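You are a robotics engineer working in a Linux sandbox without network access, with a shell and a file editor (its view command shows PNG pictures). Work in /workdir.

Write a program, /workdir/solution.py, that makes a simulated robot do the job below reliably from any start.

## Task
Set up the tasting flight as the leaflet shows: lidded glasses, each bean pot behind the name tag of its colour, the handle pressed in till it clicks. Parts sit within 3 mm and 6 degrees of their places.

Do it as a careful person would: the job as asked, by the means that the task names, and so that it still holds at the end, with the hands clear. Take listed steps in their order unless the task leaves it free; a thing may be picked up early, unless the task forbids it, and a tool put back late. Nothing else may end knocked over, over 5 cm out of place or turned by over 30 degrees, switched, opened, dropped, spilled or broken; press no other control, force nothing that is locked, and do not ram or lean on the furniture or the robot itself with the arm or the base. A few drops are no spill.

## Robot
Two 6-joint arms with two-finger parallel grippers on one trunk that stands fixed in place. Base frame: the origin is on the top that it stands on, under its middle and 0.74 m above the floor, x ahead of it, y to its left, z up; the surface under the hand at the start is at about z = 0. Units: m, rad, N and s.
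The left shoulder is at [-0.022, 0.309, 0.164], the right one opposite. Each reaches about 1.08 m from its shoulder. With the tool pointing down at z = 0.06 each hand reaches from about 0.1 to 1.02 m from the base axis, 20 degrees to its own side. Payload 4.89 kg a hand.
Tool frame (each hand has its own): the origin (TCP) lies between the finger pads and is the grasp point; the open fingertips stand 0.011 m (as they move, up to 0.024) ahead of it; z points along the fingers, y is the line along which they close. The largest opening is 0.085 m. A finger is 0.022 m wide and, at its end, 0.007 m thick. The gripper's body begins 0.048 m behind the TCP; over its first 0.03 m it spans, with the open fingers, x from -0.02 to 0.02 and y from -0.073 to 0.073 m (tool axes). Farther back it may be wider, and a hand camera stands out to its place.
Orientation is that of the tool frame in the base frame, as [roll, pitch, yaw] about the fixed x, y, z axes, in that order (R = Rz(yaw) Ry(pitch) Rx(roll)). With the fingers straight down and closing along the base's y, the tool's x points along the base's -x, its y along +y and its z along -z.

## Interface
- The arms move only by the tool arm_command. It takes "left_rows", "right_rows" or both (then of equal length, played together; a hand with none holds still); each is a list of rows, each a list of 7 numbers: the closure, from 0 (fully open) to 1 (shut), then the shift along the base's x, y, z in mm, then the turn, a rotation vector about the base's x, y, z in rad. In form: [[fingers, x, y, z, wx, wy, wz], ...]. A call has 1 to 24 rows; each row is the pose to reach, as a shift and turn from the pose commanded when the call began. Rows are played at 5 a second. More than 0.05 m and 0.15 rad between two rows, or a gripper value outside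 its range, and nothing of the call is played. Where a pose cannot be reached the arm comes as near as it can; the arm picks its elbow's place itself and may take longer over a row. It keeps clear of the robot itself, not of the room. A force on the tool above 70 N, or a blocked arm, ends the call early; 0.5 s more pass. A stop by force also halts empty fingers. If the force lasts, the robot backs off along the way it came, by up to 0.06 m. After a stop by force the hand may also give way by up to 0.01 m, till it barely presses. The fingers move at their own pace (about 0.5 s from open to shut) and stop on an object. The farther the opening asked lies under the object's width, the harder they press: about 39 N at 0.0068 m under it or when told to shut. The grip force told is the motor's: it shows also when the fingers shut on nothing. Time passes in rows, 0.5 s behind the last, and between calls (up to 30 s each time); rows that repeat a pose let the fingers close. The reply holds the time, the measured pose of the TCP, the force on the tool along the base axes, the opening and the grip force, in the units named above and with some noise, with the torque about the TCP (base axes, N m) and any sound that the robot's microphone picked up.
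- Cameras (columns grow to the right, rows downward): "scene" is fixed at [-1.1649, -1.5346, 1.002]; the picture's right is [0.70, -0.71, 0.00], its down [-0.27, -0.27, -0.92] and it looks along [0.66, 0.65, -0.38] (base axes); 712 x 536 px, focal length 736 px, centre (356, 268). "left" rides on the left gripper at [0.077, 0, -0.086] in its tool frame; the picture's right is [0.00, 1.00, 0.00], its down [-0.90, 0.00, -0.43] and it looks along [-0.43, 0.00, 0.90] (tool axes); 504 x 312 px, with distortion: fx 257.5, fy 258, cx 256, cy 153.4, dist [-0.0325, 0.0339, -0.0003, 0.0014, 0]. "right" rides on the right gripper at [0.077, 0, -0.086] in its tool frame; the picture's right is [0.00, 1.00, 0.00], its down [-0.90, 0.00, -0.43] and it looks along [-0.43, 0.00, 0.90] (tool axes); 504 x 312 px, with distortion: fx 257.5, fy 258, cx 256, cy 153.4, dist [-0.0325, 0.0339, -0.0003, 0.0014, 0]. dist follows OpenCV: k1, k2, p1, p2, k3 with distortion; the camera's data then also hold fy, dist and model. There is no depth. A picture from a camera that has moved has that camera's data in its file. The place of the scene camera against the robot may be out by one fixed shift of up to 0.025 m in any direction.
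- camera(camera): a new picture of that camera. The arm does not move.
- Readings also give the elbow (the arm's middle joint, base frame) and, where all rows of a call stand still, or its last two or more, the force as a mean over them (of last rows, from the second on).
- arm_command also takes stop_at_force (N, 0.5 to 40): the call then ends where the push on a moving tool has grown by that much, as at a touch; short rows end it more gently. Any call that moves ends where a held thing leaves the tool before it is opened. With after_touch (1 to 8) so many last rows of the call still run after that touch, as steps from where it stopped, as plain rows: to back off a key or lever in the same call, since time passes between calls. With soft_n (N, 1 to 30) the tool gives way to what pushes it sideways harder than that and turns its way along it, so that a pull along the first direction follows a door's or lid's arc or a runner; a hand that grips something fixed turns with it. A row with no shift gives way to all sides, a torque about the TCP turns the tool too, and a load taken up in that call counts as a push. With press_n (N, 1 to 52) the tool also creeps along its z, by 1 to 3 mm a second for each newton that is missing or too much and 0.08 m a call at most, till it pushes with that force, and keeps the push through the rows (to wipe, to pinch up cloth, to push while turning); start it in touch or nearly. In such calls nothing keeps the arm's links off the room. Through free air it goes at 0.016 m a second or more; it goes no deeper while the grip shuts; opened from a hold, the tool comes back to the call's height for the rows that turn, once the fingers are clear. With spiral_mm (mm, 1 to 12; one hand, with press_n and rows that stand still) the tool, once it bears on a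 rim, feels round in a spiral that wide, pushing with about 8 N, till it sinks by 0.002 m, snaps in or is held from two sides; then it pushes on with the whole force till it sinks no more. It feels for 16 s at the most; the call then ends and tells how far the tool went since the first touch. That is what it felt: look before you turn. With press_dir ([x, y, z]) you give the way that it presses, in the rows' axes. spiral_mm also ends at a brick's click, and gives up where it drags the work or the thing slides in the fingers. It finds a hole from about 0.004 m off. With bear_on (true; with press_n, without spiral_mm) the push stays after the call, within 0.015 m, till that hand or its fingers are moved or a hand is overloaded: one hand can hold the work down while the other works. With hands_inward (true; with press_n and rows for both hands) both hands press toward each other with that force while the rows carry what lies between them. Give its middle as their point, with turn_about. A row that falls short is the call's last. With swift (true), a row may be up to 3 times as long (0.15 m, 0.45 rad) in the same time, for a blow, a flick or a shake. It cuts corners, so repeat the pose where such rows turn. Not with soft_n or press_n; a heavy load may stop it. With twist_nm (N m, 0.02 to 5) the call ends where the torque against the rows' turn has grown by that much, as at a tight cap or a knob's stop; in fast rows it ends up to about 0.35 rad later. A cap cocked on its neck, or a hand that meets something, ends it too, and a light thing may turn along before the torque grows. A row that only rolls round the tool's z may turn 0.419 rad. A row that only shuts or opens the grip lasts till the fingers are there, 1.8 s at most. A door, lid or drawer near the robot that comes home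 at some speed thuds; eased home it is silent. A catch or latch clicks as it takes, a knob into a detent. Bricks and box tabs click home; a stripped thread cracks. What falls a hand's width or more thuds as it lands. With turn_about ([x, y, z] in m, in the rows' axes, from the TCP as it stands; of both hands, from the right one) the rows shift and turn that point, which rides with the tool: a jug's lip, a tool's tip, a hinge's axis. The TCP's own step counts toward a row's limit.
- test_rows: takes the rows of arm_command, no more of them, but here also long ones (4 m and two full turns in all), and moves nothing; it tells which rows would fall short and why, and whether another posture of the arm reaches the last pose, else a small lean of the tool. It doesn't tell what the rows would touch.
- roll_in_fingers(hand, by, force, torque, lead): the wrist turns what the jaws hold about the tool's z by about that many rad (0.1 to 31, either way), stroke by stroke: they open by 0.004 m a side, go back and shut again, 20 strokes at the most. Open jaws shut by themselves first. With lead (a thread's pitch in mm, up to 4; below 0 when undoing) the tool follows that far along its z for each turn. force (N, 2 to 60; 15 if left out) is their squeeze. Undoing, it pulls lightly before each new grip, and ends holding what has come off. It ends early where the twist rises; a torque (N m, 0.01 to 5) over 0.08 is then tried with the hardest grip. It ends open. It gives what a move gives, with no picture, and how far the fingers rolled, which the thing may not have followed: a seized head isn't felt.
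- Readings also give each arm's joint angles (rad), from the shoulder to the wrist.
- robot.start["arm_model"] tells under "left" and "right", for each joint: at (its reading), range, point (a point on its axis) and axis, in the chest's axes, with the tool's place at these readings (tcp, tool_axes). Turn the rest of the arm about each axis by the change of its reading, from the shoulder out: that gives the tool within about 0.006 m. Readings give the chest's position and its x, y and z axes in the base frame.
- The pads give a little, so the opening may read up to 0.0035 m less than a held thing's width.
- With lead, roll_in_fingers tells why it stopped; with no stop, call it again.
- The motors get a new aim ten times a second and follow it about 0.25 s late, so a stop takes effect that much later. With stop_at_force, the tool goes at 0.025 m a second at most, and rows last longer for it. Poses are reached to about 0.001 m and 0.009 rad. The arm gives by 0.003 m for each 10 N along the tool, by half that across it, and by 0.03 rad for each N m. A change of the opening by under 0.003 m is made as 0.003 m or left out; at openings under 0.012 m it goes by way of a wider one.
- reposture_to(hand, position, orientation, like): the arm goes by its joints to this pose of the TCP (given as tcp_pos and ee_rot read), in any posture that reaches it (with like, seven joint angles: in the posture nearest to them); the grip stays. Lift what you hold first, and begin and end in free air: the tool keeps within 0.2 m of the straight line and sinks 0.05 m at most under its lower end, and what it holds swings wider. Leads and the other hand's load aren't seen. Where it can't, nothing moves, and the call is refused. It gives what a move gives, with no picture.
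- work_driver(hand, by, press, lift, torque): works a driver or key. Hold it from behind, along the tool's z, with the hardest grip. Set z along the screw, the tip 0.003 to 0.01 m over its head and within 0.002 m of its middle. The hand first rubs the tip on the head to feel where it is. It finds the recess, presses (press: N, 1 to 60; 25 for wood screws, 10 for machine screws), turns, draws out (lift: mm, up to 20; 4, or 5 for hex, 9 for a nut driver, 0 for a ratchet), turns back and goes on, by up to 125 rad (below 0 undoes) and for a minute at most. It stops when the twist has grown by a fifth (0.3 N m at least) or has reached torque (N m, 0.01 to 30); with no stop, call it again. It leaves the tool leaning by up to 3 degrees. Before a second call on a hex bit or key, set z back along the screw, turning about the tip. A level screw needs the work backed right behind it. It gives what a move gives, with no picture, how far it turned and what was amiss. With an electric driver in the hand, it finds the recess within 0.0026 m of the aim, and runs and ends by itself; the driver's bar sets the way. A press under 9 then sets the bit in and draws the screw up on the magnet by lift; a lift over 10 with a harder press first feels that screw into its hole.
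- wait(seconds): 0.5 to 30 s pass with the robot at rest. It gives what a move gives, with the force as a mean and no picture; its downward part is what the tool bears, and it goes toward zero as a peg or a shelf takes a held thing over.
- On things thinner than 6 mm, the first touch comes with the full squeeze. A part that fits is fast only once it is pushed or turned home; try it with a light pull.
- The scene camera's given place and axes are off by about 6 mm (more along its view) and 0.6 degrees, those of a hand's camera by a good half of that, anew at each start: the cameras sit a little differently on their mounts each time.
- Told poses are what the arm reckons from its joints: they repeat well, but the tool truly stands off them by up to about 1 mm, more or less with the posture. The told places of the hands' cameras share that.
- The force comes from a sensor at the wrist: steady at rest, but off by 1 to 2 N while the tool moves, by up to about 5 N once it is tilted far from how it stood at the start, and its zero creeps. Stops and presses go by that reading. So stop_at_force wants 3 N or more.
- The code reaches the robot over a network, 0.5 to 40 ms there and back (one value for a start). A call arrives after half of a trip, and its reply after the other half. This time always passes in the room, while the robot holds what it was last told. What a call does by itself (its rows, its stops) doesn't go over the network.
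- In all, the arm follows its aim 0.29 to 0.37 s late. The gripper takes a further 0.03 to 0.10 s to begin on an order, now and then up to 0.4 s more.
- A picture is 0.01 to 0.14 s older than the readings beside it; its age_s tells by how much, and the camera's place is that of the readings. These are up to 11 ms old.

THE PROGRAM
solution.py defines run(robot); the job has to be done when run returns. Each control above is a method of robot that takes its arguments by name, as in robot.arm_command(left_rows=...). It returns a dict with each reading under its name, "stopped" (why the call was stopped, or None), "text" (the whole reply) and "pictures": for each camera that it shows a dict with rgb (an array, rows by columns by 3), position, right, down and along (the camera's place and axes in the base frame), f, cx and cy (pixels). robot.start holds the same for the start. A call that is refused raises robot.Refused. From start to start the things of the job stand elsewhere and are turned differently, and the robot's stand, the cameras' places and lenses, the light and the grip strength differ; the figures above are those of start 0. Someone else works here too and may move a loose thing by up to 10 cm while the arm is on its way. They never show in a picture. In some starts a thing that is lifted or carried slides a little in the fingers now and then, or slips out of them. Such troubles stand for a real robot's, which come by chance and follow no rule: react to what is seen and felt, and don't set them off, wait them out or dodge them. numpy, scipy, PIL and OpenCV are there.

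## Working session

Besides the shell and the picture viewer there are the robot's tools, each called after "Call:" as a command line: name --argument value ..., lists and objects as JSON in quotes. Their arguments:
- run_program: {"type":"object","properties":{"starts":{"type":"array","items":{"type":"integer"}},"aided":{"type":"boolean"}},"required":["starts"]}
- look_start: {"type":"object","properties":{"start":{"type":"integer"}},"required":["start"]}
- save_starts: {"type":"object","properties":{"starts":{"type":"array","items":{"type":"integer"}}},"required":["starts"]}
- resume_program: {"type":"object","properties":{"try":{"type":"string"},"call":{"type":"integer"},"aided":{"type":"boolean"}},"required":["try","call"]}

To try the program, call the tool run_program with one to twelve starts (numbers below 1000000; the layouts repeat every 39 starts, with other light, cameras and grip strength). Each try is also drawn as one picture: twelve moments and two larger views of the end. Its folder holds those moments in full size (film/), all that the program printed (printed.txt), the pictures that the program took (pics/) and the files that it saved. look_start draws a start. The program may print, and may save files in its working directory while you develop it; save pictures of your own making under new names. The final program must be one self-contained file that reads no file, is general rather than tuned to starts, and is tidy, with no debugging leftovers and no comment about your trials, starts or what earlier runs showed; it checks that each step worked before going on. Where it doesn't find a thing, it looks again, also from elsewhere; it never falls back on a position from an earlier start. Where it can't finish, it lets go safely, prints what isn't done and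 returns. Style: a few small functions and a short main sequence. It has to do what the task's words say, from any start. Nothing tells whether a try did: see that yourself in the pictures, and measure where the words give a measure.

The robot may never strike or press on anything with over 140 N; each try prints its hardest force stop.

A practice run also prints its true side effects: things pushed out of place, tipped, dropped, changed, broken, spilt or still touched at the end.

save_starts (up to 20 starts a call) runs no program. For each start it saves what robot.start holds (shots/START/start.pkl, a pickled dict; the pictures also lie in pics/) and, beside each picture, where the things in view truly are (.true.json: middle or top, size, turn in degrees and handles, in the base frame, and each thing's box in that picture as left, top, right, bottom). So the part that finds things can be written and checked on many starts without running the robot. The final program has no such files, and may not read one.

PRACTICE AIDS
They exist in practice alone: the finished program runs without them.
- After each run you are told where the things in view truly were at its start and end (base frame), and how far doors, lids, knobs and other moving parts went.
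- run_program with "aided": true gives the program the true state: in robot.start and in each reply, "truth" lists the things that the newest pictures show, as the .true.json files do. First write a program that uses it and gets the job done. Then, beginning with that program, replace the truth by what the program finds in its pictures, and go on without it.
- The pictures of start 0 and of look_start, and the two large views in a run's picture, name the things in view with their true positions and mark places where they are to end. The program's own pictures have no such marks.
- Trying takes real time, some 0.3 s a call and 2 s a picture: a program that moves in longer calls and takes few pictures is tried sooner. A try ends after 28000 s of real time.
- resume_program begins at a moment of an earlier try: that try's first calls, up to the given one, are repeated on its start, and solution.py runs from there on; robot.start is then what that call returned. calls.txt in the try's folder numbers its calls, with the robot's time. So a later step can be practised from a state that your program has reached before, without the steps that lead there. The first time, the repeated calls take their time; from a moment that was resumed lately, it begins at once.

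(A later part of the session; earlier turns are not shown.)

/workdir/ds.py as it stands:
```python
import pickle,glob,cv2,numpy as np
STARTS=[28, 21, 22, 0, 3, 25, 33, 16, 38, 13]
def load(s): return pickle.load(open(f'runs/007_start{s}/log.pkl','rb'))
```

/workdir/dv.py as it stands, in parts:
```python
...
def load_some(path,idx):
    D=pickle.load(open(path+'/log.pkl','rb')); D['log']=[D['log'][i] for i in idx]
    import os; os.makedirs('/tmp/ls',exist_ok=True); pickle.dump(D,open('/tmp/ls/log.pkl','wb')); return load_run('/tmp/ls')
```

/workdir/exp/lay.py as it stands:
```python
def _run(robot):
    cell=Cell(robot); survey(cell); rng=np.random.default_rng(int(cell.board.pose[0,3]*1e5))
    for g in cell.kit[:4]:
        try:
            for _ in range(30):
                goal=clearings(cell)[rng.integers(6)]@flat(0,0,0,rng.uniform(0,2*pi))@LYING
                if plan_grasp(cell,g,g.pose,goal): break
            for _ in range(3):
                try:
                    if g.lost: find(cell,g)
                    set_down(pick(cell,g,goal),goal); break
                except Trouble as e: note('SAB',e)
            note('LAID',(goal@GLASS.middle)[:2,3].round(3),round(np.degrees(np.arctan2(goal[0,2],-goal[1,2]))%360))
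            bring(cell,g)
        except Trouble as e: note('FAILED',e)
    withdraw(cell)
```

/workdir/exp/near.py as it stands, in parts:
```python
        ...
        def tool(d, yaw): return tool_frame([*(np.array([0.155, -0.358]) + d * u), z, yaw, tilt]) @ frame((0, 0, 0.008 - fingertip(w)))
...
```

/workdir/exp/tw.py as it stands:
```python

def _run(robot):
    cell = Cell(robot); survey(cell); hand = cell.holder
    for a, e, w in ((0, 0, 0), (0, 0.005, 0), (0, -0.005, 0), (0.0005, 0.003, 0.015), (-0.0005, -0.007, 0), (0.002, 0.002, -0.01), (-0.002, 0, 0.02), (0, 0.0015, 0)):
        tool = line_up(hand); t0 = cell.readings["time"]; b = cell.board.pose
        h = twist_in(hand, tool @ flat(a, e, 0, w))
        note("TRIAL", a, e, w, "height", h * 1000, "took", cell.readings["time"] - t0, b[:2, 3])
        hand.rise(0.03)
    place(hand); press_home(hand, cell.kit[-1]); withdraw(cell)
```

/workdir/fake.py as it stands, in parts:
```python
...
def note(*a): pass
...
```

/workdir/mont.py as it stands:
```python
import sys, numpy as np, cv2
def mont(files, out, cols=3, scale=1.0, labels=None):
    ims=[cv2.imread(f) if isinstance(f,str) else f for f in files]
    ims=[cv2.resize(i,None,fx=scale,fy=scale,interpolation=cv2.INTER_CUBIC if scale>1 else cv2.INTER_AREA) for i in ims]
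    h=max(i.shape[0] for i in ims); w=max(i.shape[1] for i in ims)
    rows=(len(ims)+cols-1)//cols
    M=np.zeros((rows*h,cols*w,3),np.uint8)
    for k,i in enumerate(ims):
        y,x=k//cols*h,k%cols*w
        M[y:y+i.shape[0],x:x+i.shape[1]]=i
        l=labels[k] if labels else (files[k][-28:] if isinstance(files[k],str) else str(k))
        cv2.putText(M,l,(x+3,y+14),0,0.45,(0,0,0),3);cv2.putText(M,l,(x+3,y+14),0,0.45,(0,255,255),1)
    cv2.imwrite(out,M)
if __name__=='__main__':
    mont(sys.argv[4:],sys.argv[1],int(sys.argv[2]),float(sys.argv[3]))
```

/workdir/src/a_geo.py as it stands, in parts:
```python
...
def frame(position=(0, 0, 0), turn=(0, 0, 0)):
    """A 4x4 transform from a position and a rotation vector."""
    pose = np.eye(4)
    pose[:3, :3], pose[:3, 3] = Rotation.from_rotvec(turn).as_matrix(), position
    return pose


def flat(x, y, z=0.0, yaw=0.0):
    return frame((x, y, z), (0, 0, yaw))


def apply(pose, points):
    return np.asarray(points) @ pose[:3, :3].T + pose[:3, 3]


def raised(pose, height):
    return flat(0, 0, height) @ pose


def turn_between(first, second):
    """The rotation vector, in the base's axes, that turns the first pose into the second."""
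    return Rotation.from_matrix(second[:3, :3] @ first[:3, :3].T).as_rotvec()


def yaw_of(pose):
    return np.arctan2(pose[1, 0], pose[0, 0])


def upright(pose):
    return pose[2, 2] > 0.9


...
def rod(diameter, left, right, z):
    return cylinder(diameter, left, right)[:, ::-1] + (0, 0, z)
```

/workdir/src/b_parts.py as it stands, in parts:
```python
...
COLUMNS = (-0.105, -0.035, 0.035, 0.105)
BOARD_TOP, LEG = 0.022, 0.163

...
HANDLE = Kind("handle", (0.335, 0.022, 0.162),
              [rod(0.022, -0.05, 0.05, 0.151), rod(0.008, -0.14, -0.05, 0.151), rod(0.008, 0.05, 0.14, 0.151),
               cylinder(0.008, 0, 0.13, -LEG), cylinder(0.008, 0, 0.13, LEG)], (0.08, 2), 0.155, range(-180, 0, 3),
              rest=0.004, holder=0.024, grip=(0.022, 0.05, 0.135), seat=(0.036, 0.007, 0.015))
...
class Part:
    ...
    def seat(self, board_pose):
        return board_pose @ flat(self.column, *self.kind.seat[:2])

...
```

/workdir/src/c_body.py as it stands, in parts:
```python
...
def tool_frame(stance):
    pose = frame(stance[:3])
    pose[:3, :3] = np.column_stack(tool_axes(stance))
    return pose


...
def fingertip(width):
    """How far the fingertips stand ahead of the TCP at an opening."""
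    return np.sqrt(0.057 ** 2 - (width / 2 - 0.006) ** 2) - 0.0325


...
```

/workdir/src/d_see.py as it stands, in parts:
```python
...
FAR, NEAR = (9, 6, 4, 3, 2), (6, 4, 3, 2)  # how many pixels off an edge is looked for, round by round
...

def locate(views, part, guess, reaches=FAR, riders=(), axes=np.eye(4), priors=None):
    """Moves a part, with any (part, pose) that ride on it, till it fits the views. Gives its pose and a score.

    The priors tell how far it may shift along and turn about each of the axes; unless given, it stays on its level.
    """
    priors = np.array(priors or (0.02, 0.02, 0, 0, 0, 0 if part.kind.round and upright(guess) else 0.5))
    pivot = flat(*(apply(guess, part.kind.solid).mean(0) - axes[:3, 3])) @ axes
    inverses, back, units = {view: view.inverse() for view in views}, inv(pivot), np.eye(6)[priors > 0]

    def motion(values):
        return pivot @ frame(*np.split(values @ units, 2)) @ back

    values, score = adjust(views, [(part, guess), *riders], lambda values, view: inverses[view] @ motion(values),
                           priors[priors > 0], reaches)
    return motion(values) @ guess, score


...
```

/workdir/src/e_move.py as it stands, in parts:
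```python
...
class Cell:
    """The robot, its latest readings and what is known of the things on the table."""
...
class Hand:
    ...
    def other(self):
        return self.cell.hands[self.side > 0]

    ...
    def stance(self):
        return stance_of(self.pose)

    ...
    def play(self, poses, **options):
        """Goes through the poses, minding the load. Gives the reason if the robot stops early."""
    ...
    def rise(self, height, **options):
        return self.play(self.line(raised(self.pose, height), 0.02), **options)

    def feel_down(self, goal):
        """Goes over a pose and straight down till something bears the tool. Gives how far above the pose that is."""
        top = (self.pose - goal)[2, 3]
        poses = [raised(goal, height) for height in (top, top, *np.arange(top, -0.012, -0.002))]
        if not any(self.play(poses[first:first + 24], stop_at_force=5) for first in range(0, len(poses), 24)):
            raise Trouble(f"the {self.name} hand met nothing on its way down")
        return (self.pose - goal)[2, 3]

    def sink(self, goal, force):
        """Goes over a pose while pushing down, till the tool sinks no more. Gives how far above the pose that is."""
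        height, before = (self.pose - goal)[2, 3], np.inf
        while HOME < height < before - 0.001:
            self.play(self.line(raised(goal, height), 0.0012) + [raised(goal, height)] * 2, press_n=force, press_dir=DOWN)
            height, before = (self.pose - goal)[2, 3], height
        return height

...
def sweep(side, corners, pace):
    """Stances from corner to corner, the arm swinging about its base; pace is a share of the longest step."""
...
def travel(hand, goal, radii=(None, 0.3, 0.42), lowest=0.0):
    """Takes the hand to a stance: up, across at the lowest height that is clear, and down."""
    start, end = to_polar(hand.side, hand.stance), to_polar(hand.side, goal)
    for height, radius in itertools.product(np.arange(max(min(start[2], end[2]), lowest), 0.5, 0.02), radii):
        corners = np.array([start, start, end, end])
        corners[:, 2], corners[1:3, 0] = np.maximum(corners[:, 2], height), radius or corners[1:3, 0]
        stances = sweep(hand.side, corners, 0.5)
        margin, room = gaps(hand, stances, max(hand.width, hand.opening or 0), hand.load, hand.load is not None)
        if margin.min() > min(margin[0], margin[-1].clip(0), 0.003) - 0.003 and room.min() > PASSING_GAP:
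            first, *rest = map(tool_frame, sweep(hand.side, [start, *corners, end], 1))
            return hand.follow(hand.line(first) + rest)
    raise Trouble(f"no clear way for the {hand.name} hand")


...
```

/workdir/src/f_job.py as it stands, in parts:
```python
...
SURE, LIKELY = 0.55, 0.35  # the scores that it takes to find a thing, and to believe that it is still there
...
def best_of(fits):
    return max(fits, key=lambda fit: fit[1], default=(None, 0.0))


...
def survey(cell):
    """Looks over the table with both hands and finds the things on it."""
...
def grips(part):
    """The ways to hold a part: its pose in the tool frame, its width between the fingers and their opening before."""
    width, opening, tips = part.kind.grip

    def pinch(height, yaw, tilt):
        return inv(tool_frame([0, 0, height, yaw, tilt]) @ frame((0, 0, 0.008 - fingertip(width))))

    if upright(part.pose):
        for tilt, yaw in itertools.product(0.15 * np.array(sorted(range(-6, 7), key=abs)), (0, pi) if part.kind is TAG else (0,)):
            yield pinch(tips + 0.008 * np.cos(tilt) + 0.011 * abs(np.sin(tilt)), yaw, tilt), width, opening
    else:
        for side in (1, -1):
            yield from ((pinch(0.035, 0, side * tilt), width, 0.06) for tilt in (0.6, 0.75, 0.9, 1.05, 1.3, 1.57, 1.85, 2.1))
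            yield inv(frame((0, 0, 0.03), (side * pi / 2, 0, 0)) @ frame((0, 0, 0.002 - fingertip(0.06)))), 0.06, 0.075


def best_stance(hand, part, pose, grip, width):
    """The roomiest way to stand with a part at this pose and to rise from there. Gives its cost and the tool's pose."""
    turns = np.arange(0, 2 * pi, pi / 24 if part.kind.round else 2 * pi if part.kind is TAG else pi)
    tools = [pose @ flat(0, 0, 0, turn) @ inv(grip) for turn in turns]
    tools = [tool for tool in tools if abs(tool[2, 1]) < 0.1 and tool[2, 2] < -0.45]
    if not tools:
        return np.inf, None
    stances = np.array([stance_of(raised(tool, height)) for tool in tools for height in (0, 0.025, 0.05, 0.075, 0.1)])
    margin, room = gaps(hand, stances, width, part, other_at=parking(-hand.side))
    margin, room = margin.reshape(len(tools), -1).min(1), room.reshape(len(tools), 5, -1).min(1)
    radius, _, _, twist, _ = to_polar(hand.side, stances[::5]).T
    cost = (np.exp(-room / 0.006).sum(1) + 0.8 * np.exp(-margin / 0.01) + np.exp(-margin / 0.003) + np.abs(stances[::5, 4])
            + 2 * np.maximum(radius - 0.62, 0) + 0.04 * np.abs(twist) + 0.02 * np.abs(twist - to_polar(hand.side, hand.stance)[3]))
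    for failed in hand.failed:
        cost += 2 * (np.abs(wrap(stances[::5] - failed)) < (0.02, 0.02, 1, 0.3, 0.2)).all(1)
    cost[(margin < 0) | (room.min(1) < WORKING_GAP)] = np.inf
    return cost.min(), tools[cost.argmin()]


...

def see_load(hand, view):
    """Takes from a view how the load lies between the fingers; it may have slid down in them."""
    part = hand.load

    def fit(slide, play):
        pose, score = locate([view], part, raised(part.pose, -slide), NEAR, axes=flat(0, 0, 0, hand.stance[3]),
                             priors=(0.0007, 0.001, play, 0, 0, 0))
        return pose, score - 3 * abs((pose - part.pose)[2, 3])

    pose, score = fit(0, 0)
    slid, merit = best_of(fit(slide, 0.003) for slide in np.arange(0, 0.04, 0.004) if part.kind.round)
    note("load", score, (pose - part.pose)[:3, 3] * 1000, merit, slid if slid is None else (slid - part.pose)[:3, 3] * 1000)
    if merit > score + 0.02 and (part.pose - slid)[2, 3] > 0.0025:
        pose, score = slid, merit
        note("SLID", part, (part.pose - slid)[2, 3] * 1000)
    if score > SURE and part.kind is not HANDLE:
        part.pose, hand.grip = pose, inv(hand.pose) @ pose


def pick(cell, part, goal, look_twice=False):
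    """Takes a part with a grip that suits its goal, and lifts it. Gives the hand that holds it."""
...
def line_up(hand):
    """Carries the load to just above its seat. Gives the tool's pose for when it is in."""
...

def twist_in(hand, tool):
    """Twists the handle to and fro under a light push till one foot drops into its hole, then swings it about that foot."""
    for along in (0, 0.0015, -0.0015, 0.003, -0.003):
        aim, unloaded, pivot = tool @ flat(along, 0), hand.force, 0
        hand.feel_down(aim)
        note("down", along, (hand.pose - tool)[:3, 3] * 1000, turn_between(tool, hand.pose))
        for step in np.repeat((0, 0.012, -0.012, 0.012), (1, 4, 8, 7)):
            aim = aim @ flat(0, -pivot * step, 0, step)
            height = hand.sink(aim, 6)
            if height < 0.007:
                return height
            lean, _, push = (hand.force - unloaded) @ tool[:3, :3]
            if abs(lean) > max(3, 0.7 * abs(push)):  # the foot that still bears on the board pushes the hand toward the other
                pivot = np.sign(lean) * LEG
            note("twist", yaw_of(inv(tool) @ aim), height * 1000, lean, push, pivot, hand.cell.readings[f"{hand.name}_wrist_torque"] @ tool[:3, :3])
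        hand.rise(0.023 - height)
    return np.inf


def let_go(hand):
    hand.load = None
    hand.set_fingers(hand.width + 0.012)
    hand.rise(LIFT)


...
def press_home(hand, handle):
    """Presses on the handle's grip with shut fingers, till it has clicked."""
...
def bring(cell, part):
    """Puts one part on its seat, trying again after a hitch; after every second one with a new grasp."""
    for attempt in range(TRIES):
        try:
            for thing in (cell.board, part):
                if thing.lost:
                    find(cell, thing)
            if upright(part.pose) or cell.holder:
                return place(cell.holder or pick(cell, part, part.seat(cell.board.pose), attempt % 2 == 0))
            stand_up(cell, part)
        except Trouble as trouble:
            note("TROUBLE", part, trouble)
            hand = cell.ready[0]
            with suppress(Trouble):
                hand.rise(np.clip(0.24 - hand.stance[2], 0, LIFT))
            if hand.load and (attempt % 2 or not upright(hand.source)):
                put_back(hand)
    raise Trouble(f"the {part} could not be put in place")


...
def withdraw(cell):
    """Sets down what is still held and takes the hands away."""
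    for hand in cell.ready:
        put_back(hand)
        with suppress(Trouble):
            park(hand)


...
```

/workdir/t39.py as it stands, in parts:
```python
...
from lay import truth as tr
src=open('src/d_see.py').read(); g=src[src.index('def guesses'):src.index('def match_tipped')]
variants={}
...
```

```bash
cd /workdir && grep "twist\|down\|TRIAL" runs/021_start73/notes.txt | sed 's/[][]/ /g' | awk '/twist/ {printf "%.0f:%.1f,%.0f/%.0f,%s,%.1f  ", $4*1000,$5,$6,$7,($8>0?"+":($8<0?"-":"o")),$11; next} /down/ {printf "\nDOWN %s h%.1f: ", $4,$7; next} {print "\n"$0}' | head -40
```

```text
DOWN 0 h16.8: 0:16.3,2/-4,o,-0.0  12:16.3,1/-4,o,-0.3  24:16.5,2/-7,o,-0.2  36:16.2,2/-7,o,-0.3  48:15.7,3/-5,o,-0.3  36:15.9,3/-5,o,-0.1  24:15.8,0/-5,o,0.3  12:15.7,1/-4,o,0.5  0:15.6,-0/-4,o,0.5  -12:15.3,1/-5,o,0.6  -24:15.2,3/-5,o,0.7  -36:15.1,1/-4,o,1.0  -48:15.1,1/-4,o,1.0  -36:15.1,-1/-6,o,0.7  -24:14.8,-1/-6,o,0.5  
 832 p2  TRIAL 0 0 0 height 1.4 took 38.8   0.2329 -0.0767 

DOWN 0 h15.9: -0:15.7,1/-6,o,0.2  12:15.7,2/-7,o,-0.1  24:15.8,0/-4,o,-0.3  36:14.2,-7/-4,-,0.1  48:14.3,-4/-6,-,-0.3  36:14.5,-5/-6,-,-0.0  24:14.3,-9/-6,-,0.2  12:14.1,-8/-6,-,0.6  -0:14.1,-9/-6,-,0.8  -12:13.6,-5/-5,-,0.8  -24:11.9,-5/-4,-,0.8  
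 873 p4  TRIAL 0 0.005 0 height 4.2 took 32.9   0.233  -0.0763 

DOWN 0 h15.0: -0:14.8,2/-7,o,-0.0  12:14.8,1/-7,o,-0.2  24:14.5,1/-8,o,-0.4  36:14.2,3/-7,o,-0.5  48:14.4,3/-6,o,-0.6  36:14.4,3/-6,o,-0.5  24:14.5,5/-6,+,-0.1  12:14.5,3/-5,+,0.3  -0:13.9,3/-4,+,0.2  -12:13.5,2/-7,+,0.5  -24:13.6,3/-8,+,0.6  -36:13.3,0/-7,+,0.9  -48:13.3,0/-4,+,1.0  -36:13.3,-2/-5,+,0.7  -24:13.2,1/-5,+,0.5  
 920 p6  TRIAL 0 -0.005 0 height -2.47e-05 took 39.8   0.2327 -0.0769 

DOWN 0 h13.5: -0:12.6,-2/-5,o,-0.1  12:12.6,-4/-6,o,-0.3  24:12.5,-6/-5,-,-0.6  36:12.4,-6/-5,-,-0.7  48:12.5,-8/-4,-,-0.7  36:12.3,-3/-5,-,-0.3  24:11.3,-3/-5,-,0.0  12:10.9,-4/-6,-,0.5  -0:10.6,-4/-6,-,0.7  -12:10.7,-5/-6,-,0.7  
 957 p8  TRIAL 0.0005 0.003 0.015 height 1.7 took 29.9   0.2328 -0.0769 

DOWN 0 h13.2: 0:13.0,1/-7,o,0.2  12:13.1,3/-7,o,0.0  24:13.1,2/-7,o,-0.2  36:13.0,-1/-7,o,-0.3  48:13.0,-1/-7,o,-0.2  36:13.0,1/-4,o,0.1  24:13.0,0/-4,o,0.3  12:12.9,0/-5,o,0.5  -0:12.5,1/-5,o,0.3  -12:12.4,5/-6,+,0.5  -24:12.8,5/-5,+,0.3  -36:12.2,6/-5,+,0.3  -48:12.1,8/-7,+,0.2  -36:12.4,7/-7,+,0.1  -24:11.9,6/-6,+,-0.3  -12:11.7,7/-6,+,-0.2  -0:11.5,5/-5,+,-0.2  12:10.2,6/-6,+,-0.2  24:10.4,6/-5,+,-0.2  36:10.0,7/-6,+,-0.2  
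DOWN 0.0015 h9.8: 0:9.5,2/-7,o,-0.0  12:9.6,1/-7,o,-0.3  24:9.6,-1/-5,o,-0.2  36:9.5,1/-8,o,-0.3  48:9.3,1/-5,o,-0.2  36:9.3,1/-5,o,0.1  24:9.1,1/-8,o,0.2  12:9.0,1/-5,o,0.3  -0:8.9,0/-6,o,0.3  -12:8.9,0/-6,o,0.3  -24:8.3,3/-9,o,0.3  -36:8.4,0/-6,o,0.4  -48:8.2,1/-8,o,0.3  -36:8.2,0/-6,o,0.0  -24:8.1,1/-6,o,-0.4  -12:7.5,1/-6,o,-0.3  -0:7.4,2/-6,o,-0.2  12:7.2,1/-6,o,-0.3  24:7.1,1/-6,o,-0.3  
 1047 p10  TRIAL -0.0005 -0.007 0 height 7 took 82.6   0.2336 -0.078  

DOWN 0 h7.2: 
 1059 p12  TRIAL 0.002 0.002 -0.01 height 6.8 took 4.8   0.2334 -0.0775 

DOWN 0 h7.1: 
 1071 p14  TRIAL -0.002 0 0.02 height 6.8 took 5   0.2335 -0.0779 

DOWN 0 h7.1: 
 1083 p16  TRIAL 0 0.0015 0 height 6.7 took 4.9   0.2336 -0.0778 

DOWN 0 h7.0: 
```

```bash
cd /workdir && python3 - <<'E'
J='src/f_job.py'
s = open(J).read(); a, b = s.index("def twist_in"), s.index("def let_go")
s = s[:a] + '''def twist_in(hand, tool):
    """Turns the handle step by step, pushing lightly in between, till one foot drops into its hole and then the other."""
    heights = [HANDLE.seat[2]]
    for along in (0, 0.0015, -0.0015, 0.003, -0.003):
        aim, unloaded, pivot = tool @ flat(along, 0), hand.force, 0
        height = hand.feel_down(aim)
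        note("down", along, (hand.pose - tool)[:3, 3] * 1000, turn_between(tool, hand.pose))
        for step in np.repeat((0, 0.009, -0.009, 0.009), (1, 3, 8, 10)):
            aim = aim @ flat(0, -pivot * step, 0, step)
            hand.play([raised(aim, height + 0.001)] * 2)
            height = hand.sink(aim, 6)
            if height < max(heights[-3:]) - 0.008:
                return 0
            heights.append(height)
            lean, _, push = (hand.force - unloaded) @ tool[:3, :3]
            if abs(lean) > max(3, 0.7 * abs(push)):  # the foot that still bears on the board pushes the hand toward the other
                pivot = np.sign(lean) * LEG
            note("twist", yaw_of(inv(tool) @ aim), height * 1000, lean, push, pivot, hand.cell.readings[f"{hand.name}_wrist_torque"] @ tool[:3, :3])
        hand.rise(0.008)
    return np.inf


''' + s[b:]
open(J, 'w').write(s)
E
cat > tw.sh <<'E'
grep "twist\|down\|TRIAL" runs/$1/notes.txt | sed 's/[][]/ /g' | awk '/twist/ {printf "%.0f:%.1f,%.0f/%.0f,%s,%.1f  ", $4*1000,$5,$6,$7,($8>0?"+":($8<0?"-":"o")),$11; next} /down/ {printf "\nDOWN %s h%.1f: ", $4,$7; next} {printf "\n"$0}'
E
python3 mkresume.py 020_start73 120 exp/tw.py
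```

```text
call 522 hand right load 18 time 786.9
```

Call:
resume_program --try "020_start73" --call 522

```text
start 73: the program ran to its end; ended at 1082 s after 230 calls; force stops 0; side effects: tf handle is still touched; picture: runs/022_start73/film.png
truly, at the start (base frame, m): flight board middle [0.233, -0.069, 0.011], turned -98.0 degrees; tasting glass middle [0.078, 0.169, 0.03], turned -78.0 degrees; aroma lid middle [0.303, 0.213, 0.014], turned 175.0 degrees; red bean pot middle [0.321, -0.287, 0.016], turned -77.0 degrees; red name tag middle [0.429, -0.349, 0.023], turned -75.0 degrees; tasting glass middle [0.021, 0.236, 0.03], turned -62.0 degrees; aroma lid middle [0.253, 0.285, 0.014], turned -54.0 degrees; orange name tag middle [0.483, -0.334, 0.023], turned -75.0 degrees; tasting glass middle [0.166, 0.174, 0.03], turned -71.0 degrees; aroma lid middle [0.38, 0.257, 0.014], turned -85.0 degrees; purple bean pot middle [0.364, -0.392, 0.016], turned 74.0 degrees; purple name tag middle [0.413, -0.287, 0.023], turned -75.0 degrees; tasting glass middle [0.12, 0.258, 0.03], turned -52.0 degrees; aroma lid middle [0.347, 0.347, 0.014], turned 68.0 degrees; green bean pot middle [0.193, -0.385, 0.016], turned 87.0 degrees; green name tag middle [0.467, -0.273, 0.023], turned -75.0 degrees
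truly, at the end (base frame, m): flight board middle [0.233, -0.078, 0.011], turned -97.0 degrees; tasting glass middle [0.264, -0.117, 0.042], turned -47.0 degrees; aroma lid middle [0.264, -0.116, 0.079], turned 101.0 degrees; red bean pot middle [0.229, 0.029, 0.029], turned -88.0 degrees; red name tag middle [0.193, 0.034, 0.03], turned -97.0 degrees; tasting glass middle [0.282, 0.022, 0.042], turned -132.0 degrees; aroma lid middle [0.273, -0.046, 0.079], turned -116.0 degrees; orange bean pot middle [0.22, -0.04, 0.029], turned 95.0 degrees; orange name tag middle [0.184, -0.036, 0.03], turned -97.0 degrees; tasting glass middle [0.255, -0.186, 0.042], turned -78.0 degrees; aroma lid middle [0.282, 0.023, 0.079], turned -123.0 degrees; purple bean pot middle [0.211, -0.111, 0.029], turned 84.0 degrees; purple name tag middle [0.175, -0.105, 0.03], turned -97.0 degrees; tasting glass middle [0.272, -0.047, 0.042], turned -63.0 degrees; aroma lid middle [0.255, -0.185, 0.079], turned -29.0 degrees; green bean pot middle [0.202, -0.18, 0.029], turned -131.0 degrees
[822 p2] TRIAL 0 0 0 height 0 took 28.9 [ 0.2328 -0.0767]
[838 p4] TRIAL 0 0.005 0 height 0 took 7.8 [ 0.2334 -0.0765]
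[1000 p6] TRIAL 0 -0.005 0 height 0 took 155 [ 0.2333 -0.0764]
[1070 p8] TRIAL 0.0005 0.003 0.015 height 0 took 62.3 [ 0.2332 -0.0765]
Traceback (most recent call last):
  File "solution.py", line 1196, in run
    try: _run(_Spy(robot))
         ~~~~^^^^^^^^^^^^^
  File "solution.py", line 1215, in _run
    h = twist_in(hand, tool @ flat(a, e, 0, w))
  File "solution.py", line 995, in twist_in
    height = hand.feel_down(aim)
  File "solution.py", line 604, in feel_down
    raise Trouble(f"the {self.name} hand met nothing on its way down")
<run_path>.Trouble: the right hand met nothing on its way down

left 1 real 1223 cpu 4 sim 1082.2
```

```bash
cd /workdir && bash tw.sh 022_start73; cat > t46.py <<'E'
from dv import *
ims=[]
for run,idx in (('022_start73',[3,5,7,9]),('021_start73',[7,9,11,15])):
    for v in load_some('runs/'+run,idx):
        ims.append(v.raw[100:,130:380,::-1].copy())
mont(ims,'v/a.png',4,1.2)
E
python3 t46.py
```

```text
DOWN 0 h16.8: 0:16.4,0/-4,o,0.2  9:16.4,1/-6,o,-0.1  18:16.4,2/-7,o,-0.2  27:15.4,2/-4,o,-0.0  18:15.2,6/-5,+,0.5  9:15.3,6/-7,+,0.5  0:15.4,8/-7,+,0.7  
 822 p2  TRIAL 0 0 0 height 0 took 28.9   0.2328 -0.0767 
DOWN 0 h5.4: 
 838 p4  TRIAL 0 0.005 0 height 0 took 7.8   0.2334 -0.0765 
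DOWN 0 h16.5: -0:16.3,-0/-4,o,0.1  9:16.2,0/-4,o,-0.1  18:16.2,-1/-7,o,-0.1  27:16.5,1/-7,o,0.0  18:16.5,-2/-8,o,0.3  9:16.5,1/-4,o,0.2  -0:16.2,-0/-4,o,-0.1  -9:16.2,-1/-6,o,-0.0  -18:16.2,0/-4,o,-0.0  -27:16.2,1/-4,o,0.0  -36:16.2,0/-4,o,0.2  -45:16.1,1/-6,o,-0.2  -36:16.1,1/-4,o,-0.3  -27:15.9,1/-4,o,-0.2  -18:16.0,-1/-5,o,-0.1  -9:16.0,2/-6,o,-0.0  -0:15.9,0/-4,o,-0.0  9:15.9,1/-4,o,0.0  18:15.8,1/-4,o,-0.2  27:15.7,1/-7,o,-0.3  36:15.7,1/-7,o,-0.1  45:15.7,0/-4,o,-0.1  
DOWN 0.0015 h15.7: -0:15.5,2/-6,o,-0.1  9:15.3,1/-4,o,-0.0  18:15.3,1/-4,o,-0.1  27:15.4,1/-4,o,-0.0  18:15.3,1/-6,o,0.1  9:15.3,-1/-6,o,0.2  -0:15.3,0/-5,o,-0.1  -9:15.2,-0/-4,o,0.2  -18:15.1,2/-4,o,-0.0  -27:15.0,2/-7,o,-0.0  -36:15.0,1/-7,o,0.0  -45:15.0,0/-4,o,0.2  -36:15.0,2/-5,o,0.0  -27:14.9,2/-8,o,0.1  -18:14.9,1/-5,o,0.0  -9:14.7,0/-4,o,0.2  -0:14.7,2/-7,o,-0.3  9:14.6,1/-8,o,0.0  18:14.6,1/-6,o,-0.2  27:14.5,-1/-8,o,-0.3  36:14.3,0/-7,o,-0.2  45:14.3,1/-5,o,-0.2  
DOWN -0.0015 h14.6: -0:14.3,2/-7,o,-0.3  9:14.2,1/-8,o,-0.2  18:14.2,1/-8,o,-0.2  27:14.0,-0/-5,o,-0.3  18:14.2,1/-8,o,0.3  9:14.1,2/-9,o,0.2  -0:14.1,2/-8,o,0.2  -9:13.9,3/-8,o,0.1  -18:13.6,-1/-4,o,0.0  -27:13.6,1/-8,o,0.0  -36:13.6,-0/-6,o,0.0  
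 1000 p6  TRIAL 0 -0.005 0 height 0 took 155   0.2333 -0.0764 
DOWN 0 h12.3: 0:11.8,2/-4,o,0.1  9:11.9,0/-5,o,-0.0  18:11.9,0/-5,o,0.1  27:11.9,2/-7,o,-0.0  18:12.1,1/-4,o,0.1  9:11.8,-2/-4,o,0.0  0:11.8,1/-4,o,0.2  -9:11.8,2/-7,o,0.0  -18:11.8,1/-4,o,0.2  -27:11.7,1/-7,o,0.2  -36:11.5,0/-4,o,0.2  -45:11.4,2/-6,o,0.1  -36:11.7,3/-6,o,-0.2  -27:11.4,1/-7,o,0.2  -18:11.3,0/-5,o,-0.0  -9:11.4,0/-4,o,-0.0  0:11.5,1/-7,o,-0.1  9:11.3,2/-4,o,0.0  18:11.4,-2/-7,o,-0.2  27:11.2,4/-7,o,0.0  36:11.2,0/-5,o,-0.2  
 1070 p8  TRIAL 0.0005 0.003 0.015 height 0 took 62.3   0.2332 -0.0765 
```

View /workdir/v/a.png

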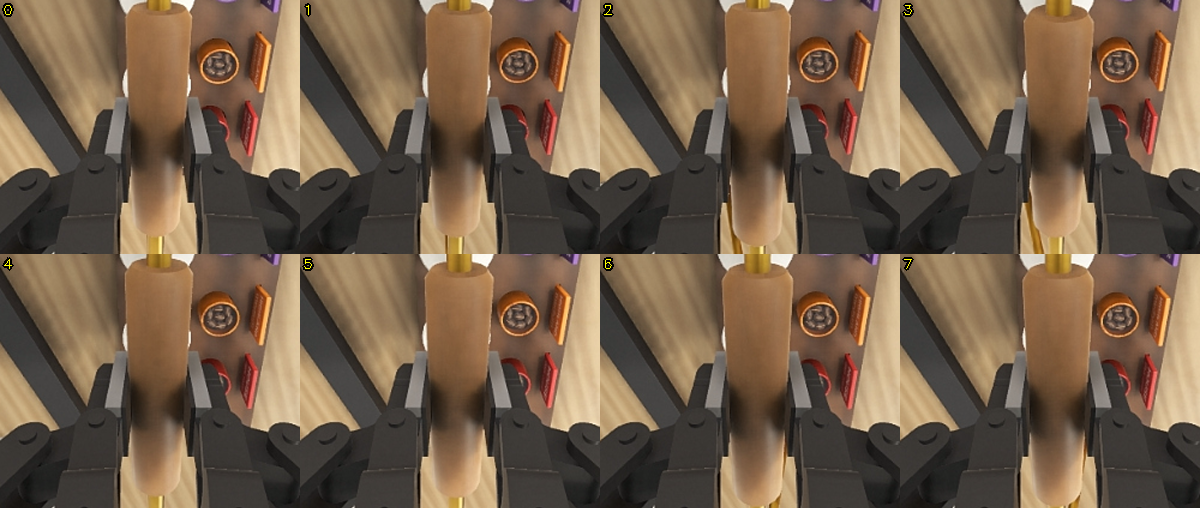

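```bash
cd /workdir && cp -r src old/src_c6 && python3 - <<'E'
def sub(path, a, b):
    s = open(path).read(); assert s.count(a) == 1, (path, a, s.count(a)); open(path, 'w').write(s.replace(a, b))
M, J = 'src/e_move.py', 'src/f_job.py'
sub(M, "sweep(hand.side, [start, *corners, end], 1))", "sweep(hand.side, [*corners, end], 1))")
sub(J, """    if upright(part.pose):
        for tilt, yaw in itertools.product(""", """    if part.kind is HANDLE:  # the hand leans to one side of it, so that the camera sees a foot past the bar
        for tilt, lean in itertools.product((0.6, 0.75), (0.25, -0.25)):
            yield pinch(0, 0, tilt, 0.016) @ inv(frame((0, 0, BAR), (lean, 0, 0))), width, opening
    elif upright(part.pose):
        for tilt, yaw in itertools.product(""")
sub(J, """    def pinch(height, yaw, tilt):
        return inv(tool_frame([0, 0, height, yaw, tilt]) @ frame((0, 0, 0.008 - fingertip(width))))
""", """    def pinch(height, yaw, tilt, depth=0.008):
        return inv(tool_frame([0, 0, height, yaw, tilt]) @ frame((0, 0, depth - fingertip(width))))
""")
sub('src/b_parts.py', "BOARD_TOP, LEG = 0.022, 0.163", "BOARD_TOP = 0.022\nLEG, BAR = 0.163, 0.151  # how far the handle's legs are from its middle, and its bar above its feet")
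sub('src/b_parts.py', "[rod(0.022, -0.05, 0.05, 0.151), rod(0.008, -0.14, -0.05, 0.151), rod(0.008, 0.05, 0.14, 0.151),", "[rod(0.022, -0.05, 0.05, BAR), rod(0.008, -0.14, -0.05, BAR), rod(0.008, 0.05, 0.14, BAR),")
sub(J, "if abs(tool[2, 1]) < 0.1 and", "if abs(tool[2, 1]) < (0.5 if part.kind is HANDLE else 0.1) and")
sub(J, """def see_load(hand, view):
""", """def see_handle(hand, view):
    \"\"\"Takes from a view how the handle hangs from the fingers; it may have swung in them.\"\"\"
    handle, bar = hand.load, flat(0, 0, BAR)
    pose, score = best_of(locate([view], handle, handle.pose @ bar @ frame(turn=(swing, 0, 0)) @ inv(bar), NEAR, pivot=handle.pose @ bar,
                                 priors=(0.002, 0.001, 0.002, 0.05, 0.02, 0.01)) for swing in (0, 0.05, -0.05))
    d = inv(handle.pose) @ pose; note("handle", score, apply(d, (LEG, 0, 0)) * 1000 - (LEG * 1000, 0, 0), apply(d, (0, 0, BAR)) * 1000 - (0, 0, BAR * 1000), turn_between(np.eye(4), d))
    if score > LIKELY:
        handle.pose, hand.grip = pose, inv(hand.pose) @ pose


def see_load(hand, view):
""")
sub(J, """    part = hand.load

    def fit(slide, play):
        pose, score = locate([view], part, raised(part.pose, -slide), NEAR, axes=flat(0, 0, 0, hand.stance[3]),
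""", """    part = hand.load
    if part.kind is HANDLE:
        return see_handle(hand, view)

    def fit(slide, play):
        pose, score = locate([view], part, raised(part.pose, -slide), NEAR, pivot=flat(0, 0, 0, hand.stance[3]),
""")
sub(J, "if score > SURE and part.kind is not HANDLE:", "if score > SURE:")
S='src/d_see.py'
sub(S, "riders=(), axes=np.eye(4), priors=None):", "riders=(), pivot=None, priors=None):")
sub(S, "each of the axes; unless given", "each of the pivot's axes; unless given")
sub(S, "    pivot = flat(*(apply(guess, part.kind.solid).mean(0) - axes[:3, 3])) @ axes\n", "    pivot = flat(*apply(guess, part.kind.solid).mean(0)) if pivot is None else pivot\n")
s = open(J).read(); a, b = s.index("def twist_in"), s.index("def let_go")
s = s[:a] + '''def twist_in(hand, tool):
    """Turns the handle step by step, pushing lightly in between, till one foot drops into its hole and then the other."""
    aim, unloaded, pivot = tool @ hand.grip, hand.force, 0
    height = hand.feel_down(tool)
    d = inv(aim) @ hand.load.pose; note("down", 0, apply(d, (LEG, 0, 0)) * 1000 - (LEG * 1000, 0, 0), turn_between(np.eye(4), d))
    for step in np.repeat((0, 0.009, -0.009, 0.009), (1, 2, 5, 6)):
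        aim = aim @ flat(0, -pivot * step, 0, step)
        hand.play([raised(aim @ inv(hand.grip), height + 0.001)] * 2)
        height = hand.sink(aim @ inv(hand.grip), 6)
        if height < 0.007:
            break
        lean, _, push = (hand.force - unloaded) @ aim[:3, :3]
        if abs(lean) > max(3, 0.7 * push):  # the foot that still bears on the board pushes the hand toward the other
            pivot = np.sign(lean) * LEG
        note("twist", yaw_of(inv(tool @ hand.grip) @ aim), height * 1000, lean, push, pivot, hand.cell.readings[f"{hand.name}_wrist_torque"] @ aim[:3, :3])
    d = inv(tool @ hand.grip) @ hand.load.pose; note("ended", apply(d, (LEG, 0, 0)) * 1000 - (LEG * 1000, 0, 0), turn_between(np.eye(4), d), (hand.force - unloaded) @ aim[:3, :3])
    return height if height < 0.007 else np.inf


''' + s[b:]
open(J, 'w').write(s)
sub(J, "if hand.load and (attempt % 2 or not upright(hand.source)):", "if hand.load and part.kind is not HANDLE and (attempt % 2 or not upright(hand.source)):")
E
cat > exp/tw.py <<'E'

def _run(robot):
    cell = Cell(robot); survey(cell); part = cell.kit[-1]
    hand = pick(cell, part, part.seat(cell.board.pose), True)
    for a, e, w in ((0, 0, 0), (0, 0, 0), (0, 0.003, 0), (0, 0, 0), (0, -0.012, 0), (0, 0, 0), (0.0015, 0, 0), (-0.0015, 0, 0)):
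        tool = line_up(hand); t0 = cell.readings["time"]; b = cell.board.pose
        h = twist_in(hand, tool @ hand.grip @ flat(a, e, 0, w) @ inv(hand.grip))
        note("TRIAL", a, e, w, "height", h * 1000, "took", cell.readings["time"] - t0, b[:2, 3])
        hand.rise(0.08)
    bring(cell, part); press_home(hand, part); withdraw(cell)
E
python3 mkresume.py 020_start73 116 exp/tw.py;  python3 fake.py 020_start69 020_start72 018_start35 018_start52 020_start73 | awk '{print $1, $(NF-3), $(NF-2)}'
```

```text
call 505 hand right load None time 767.7
020_start69 r+0.15(24,3) r+0.60
020_start72 r(23,4) l+0.60
018_start35 l(23,4) r+0.60
018_start52 r(23,4) l+0.60
020_start73 r(23,4) r+0.60
```

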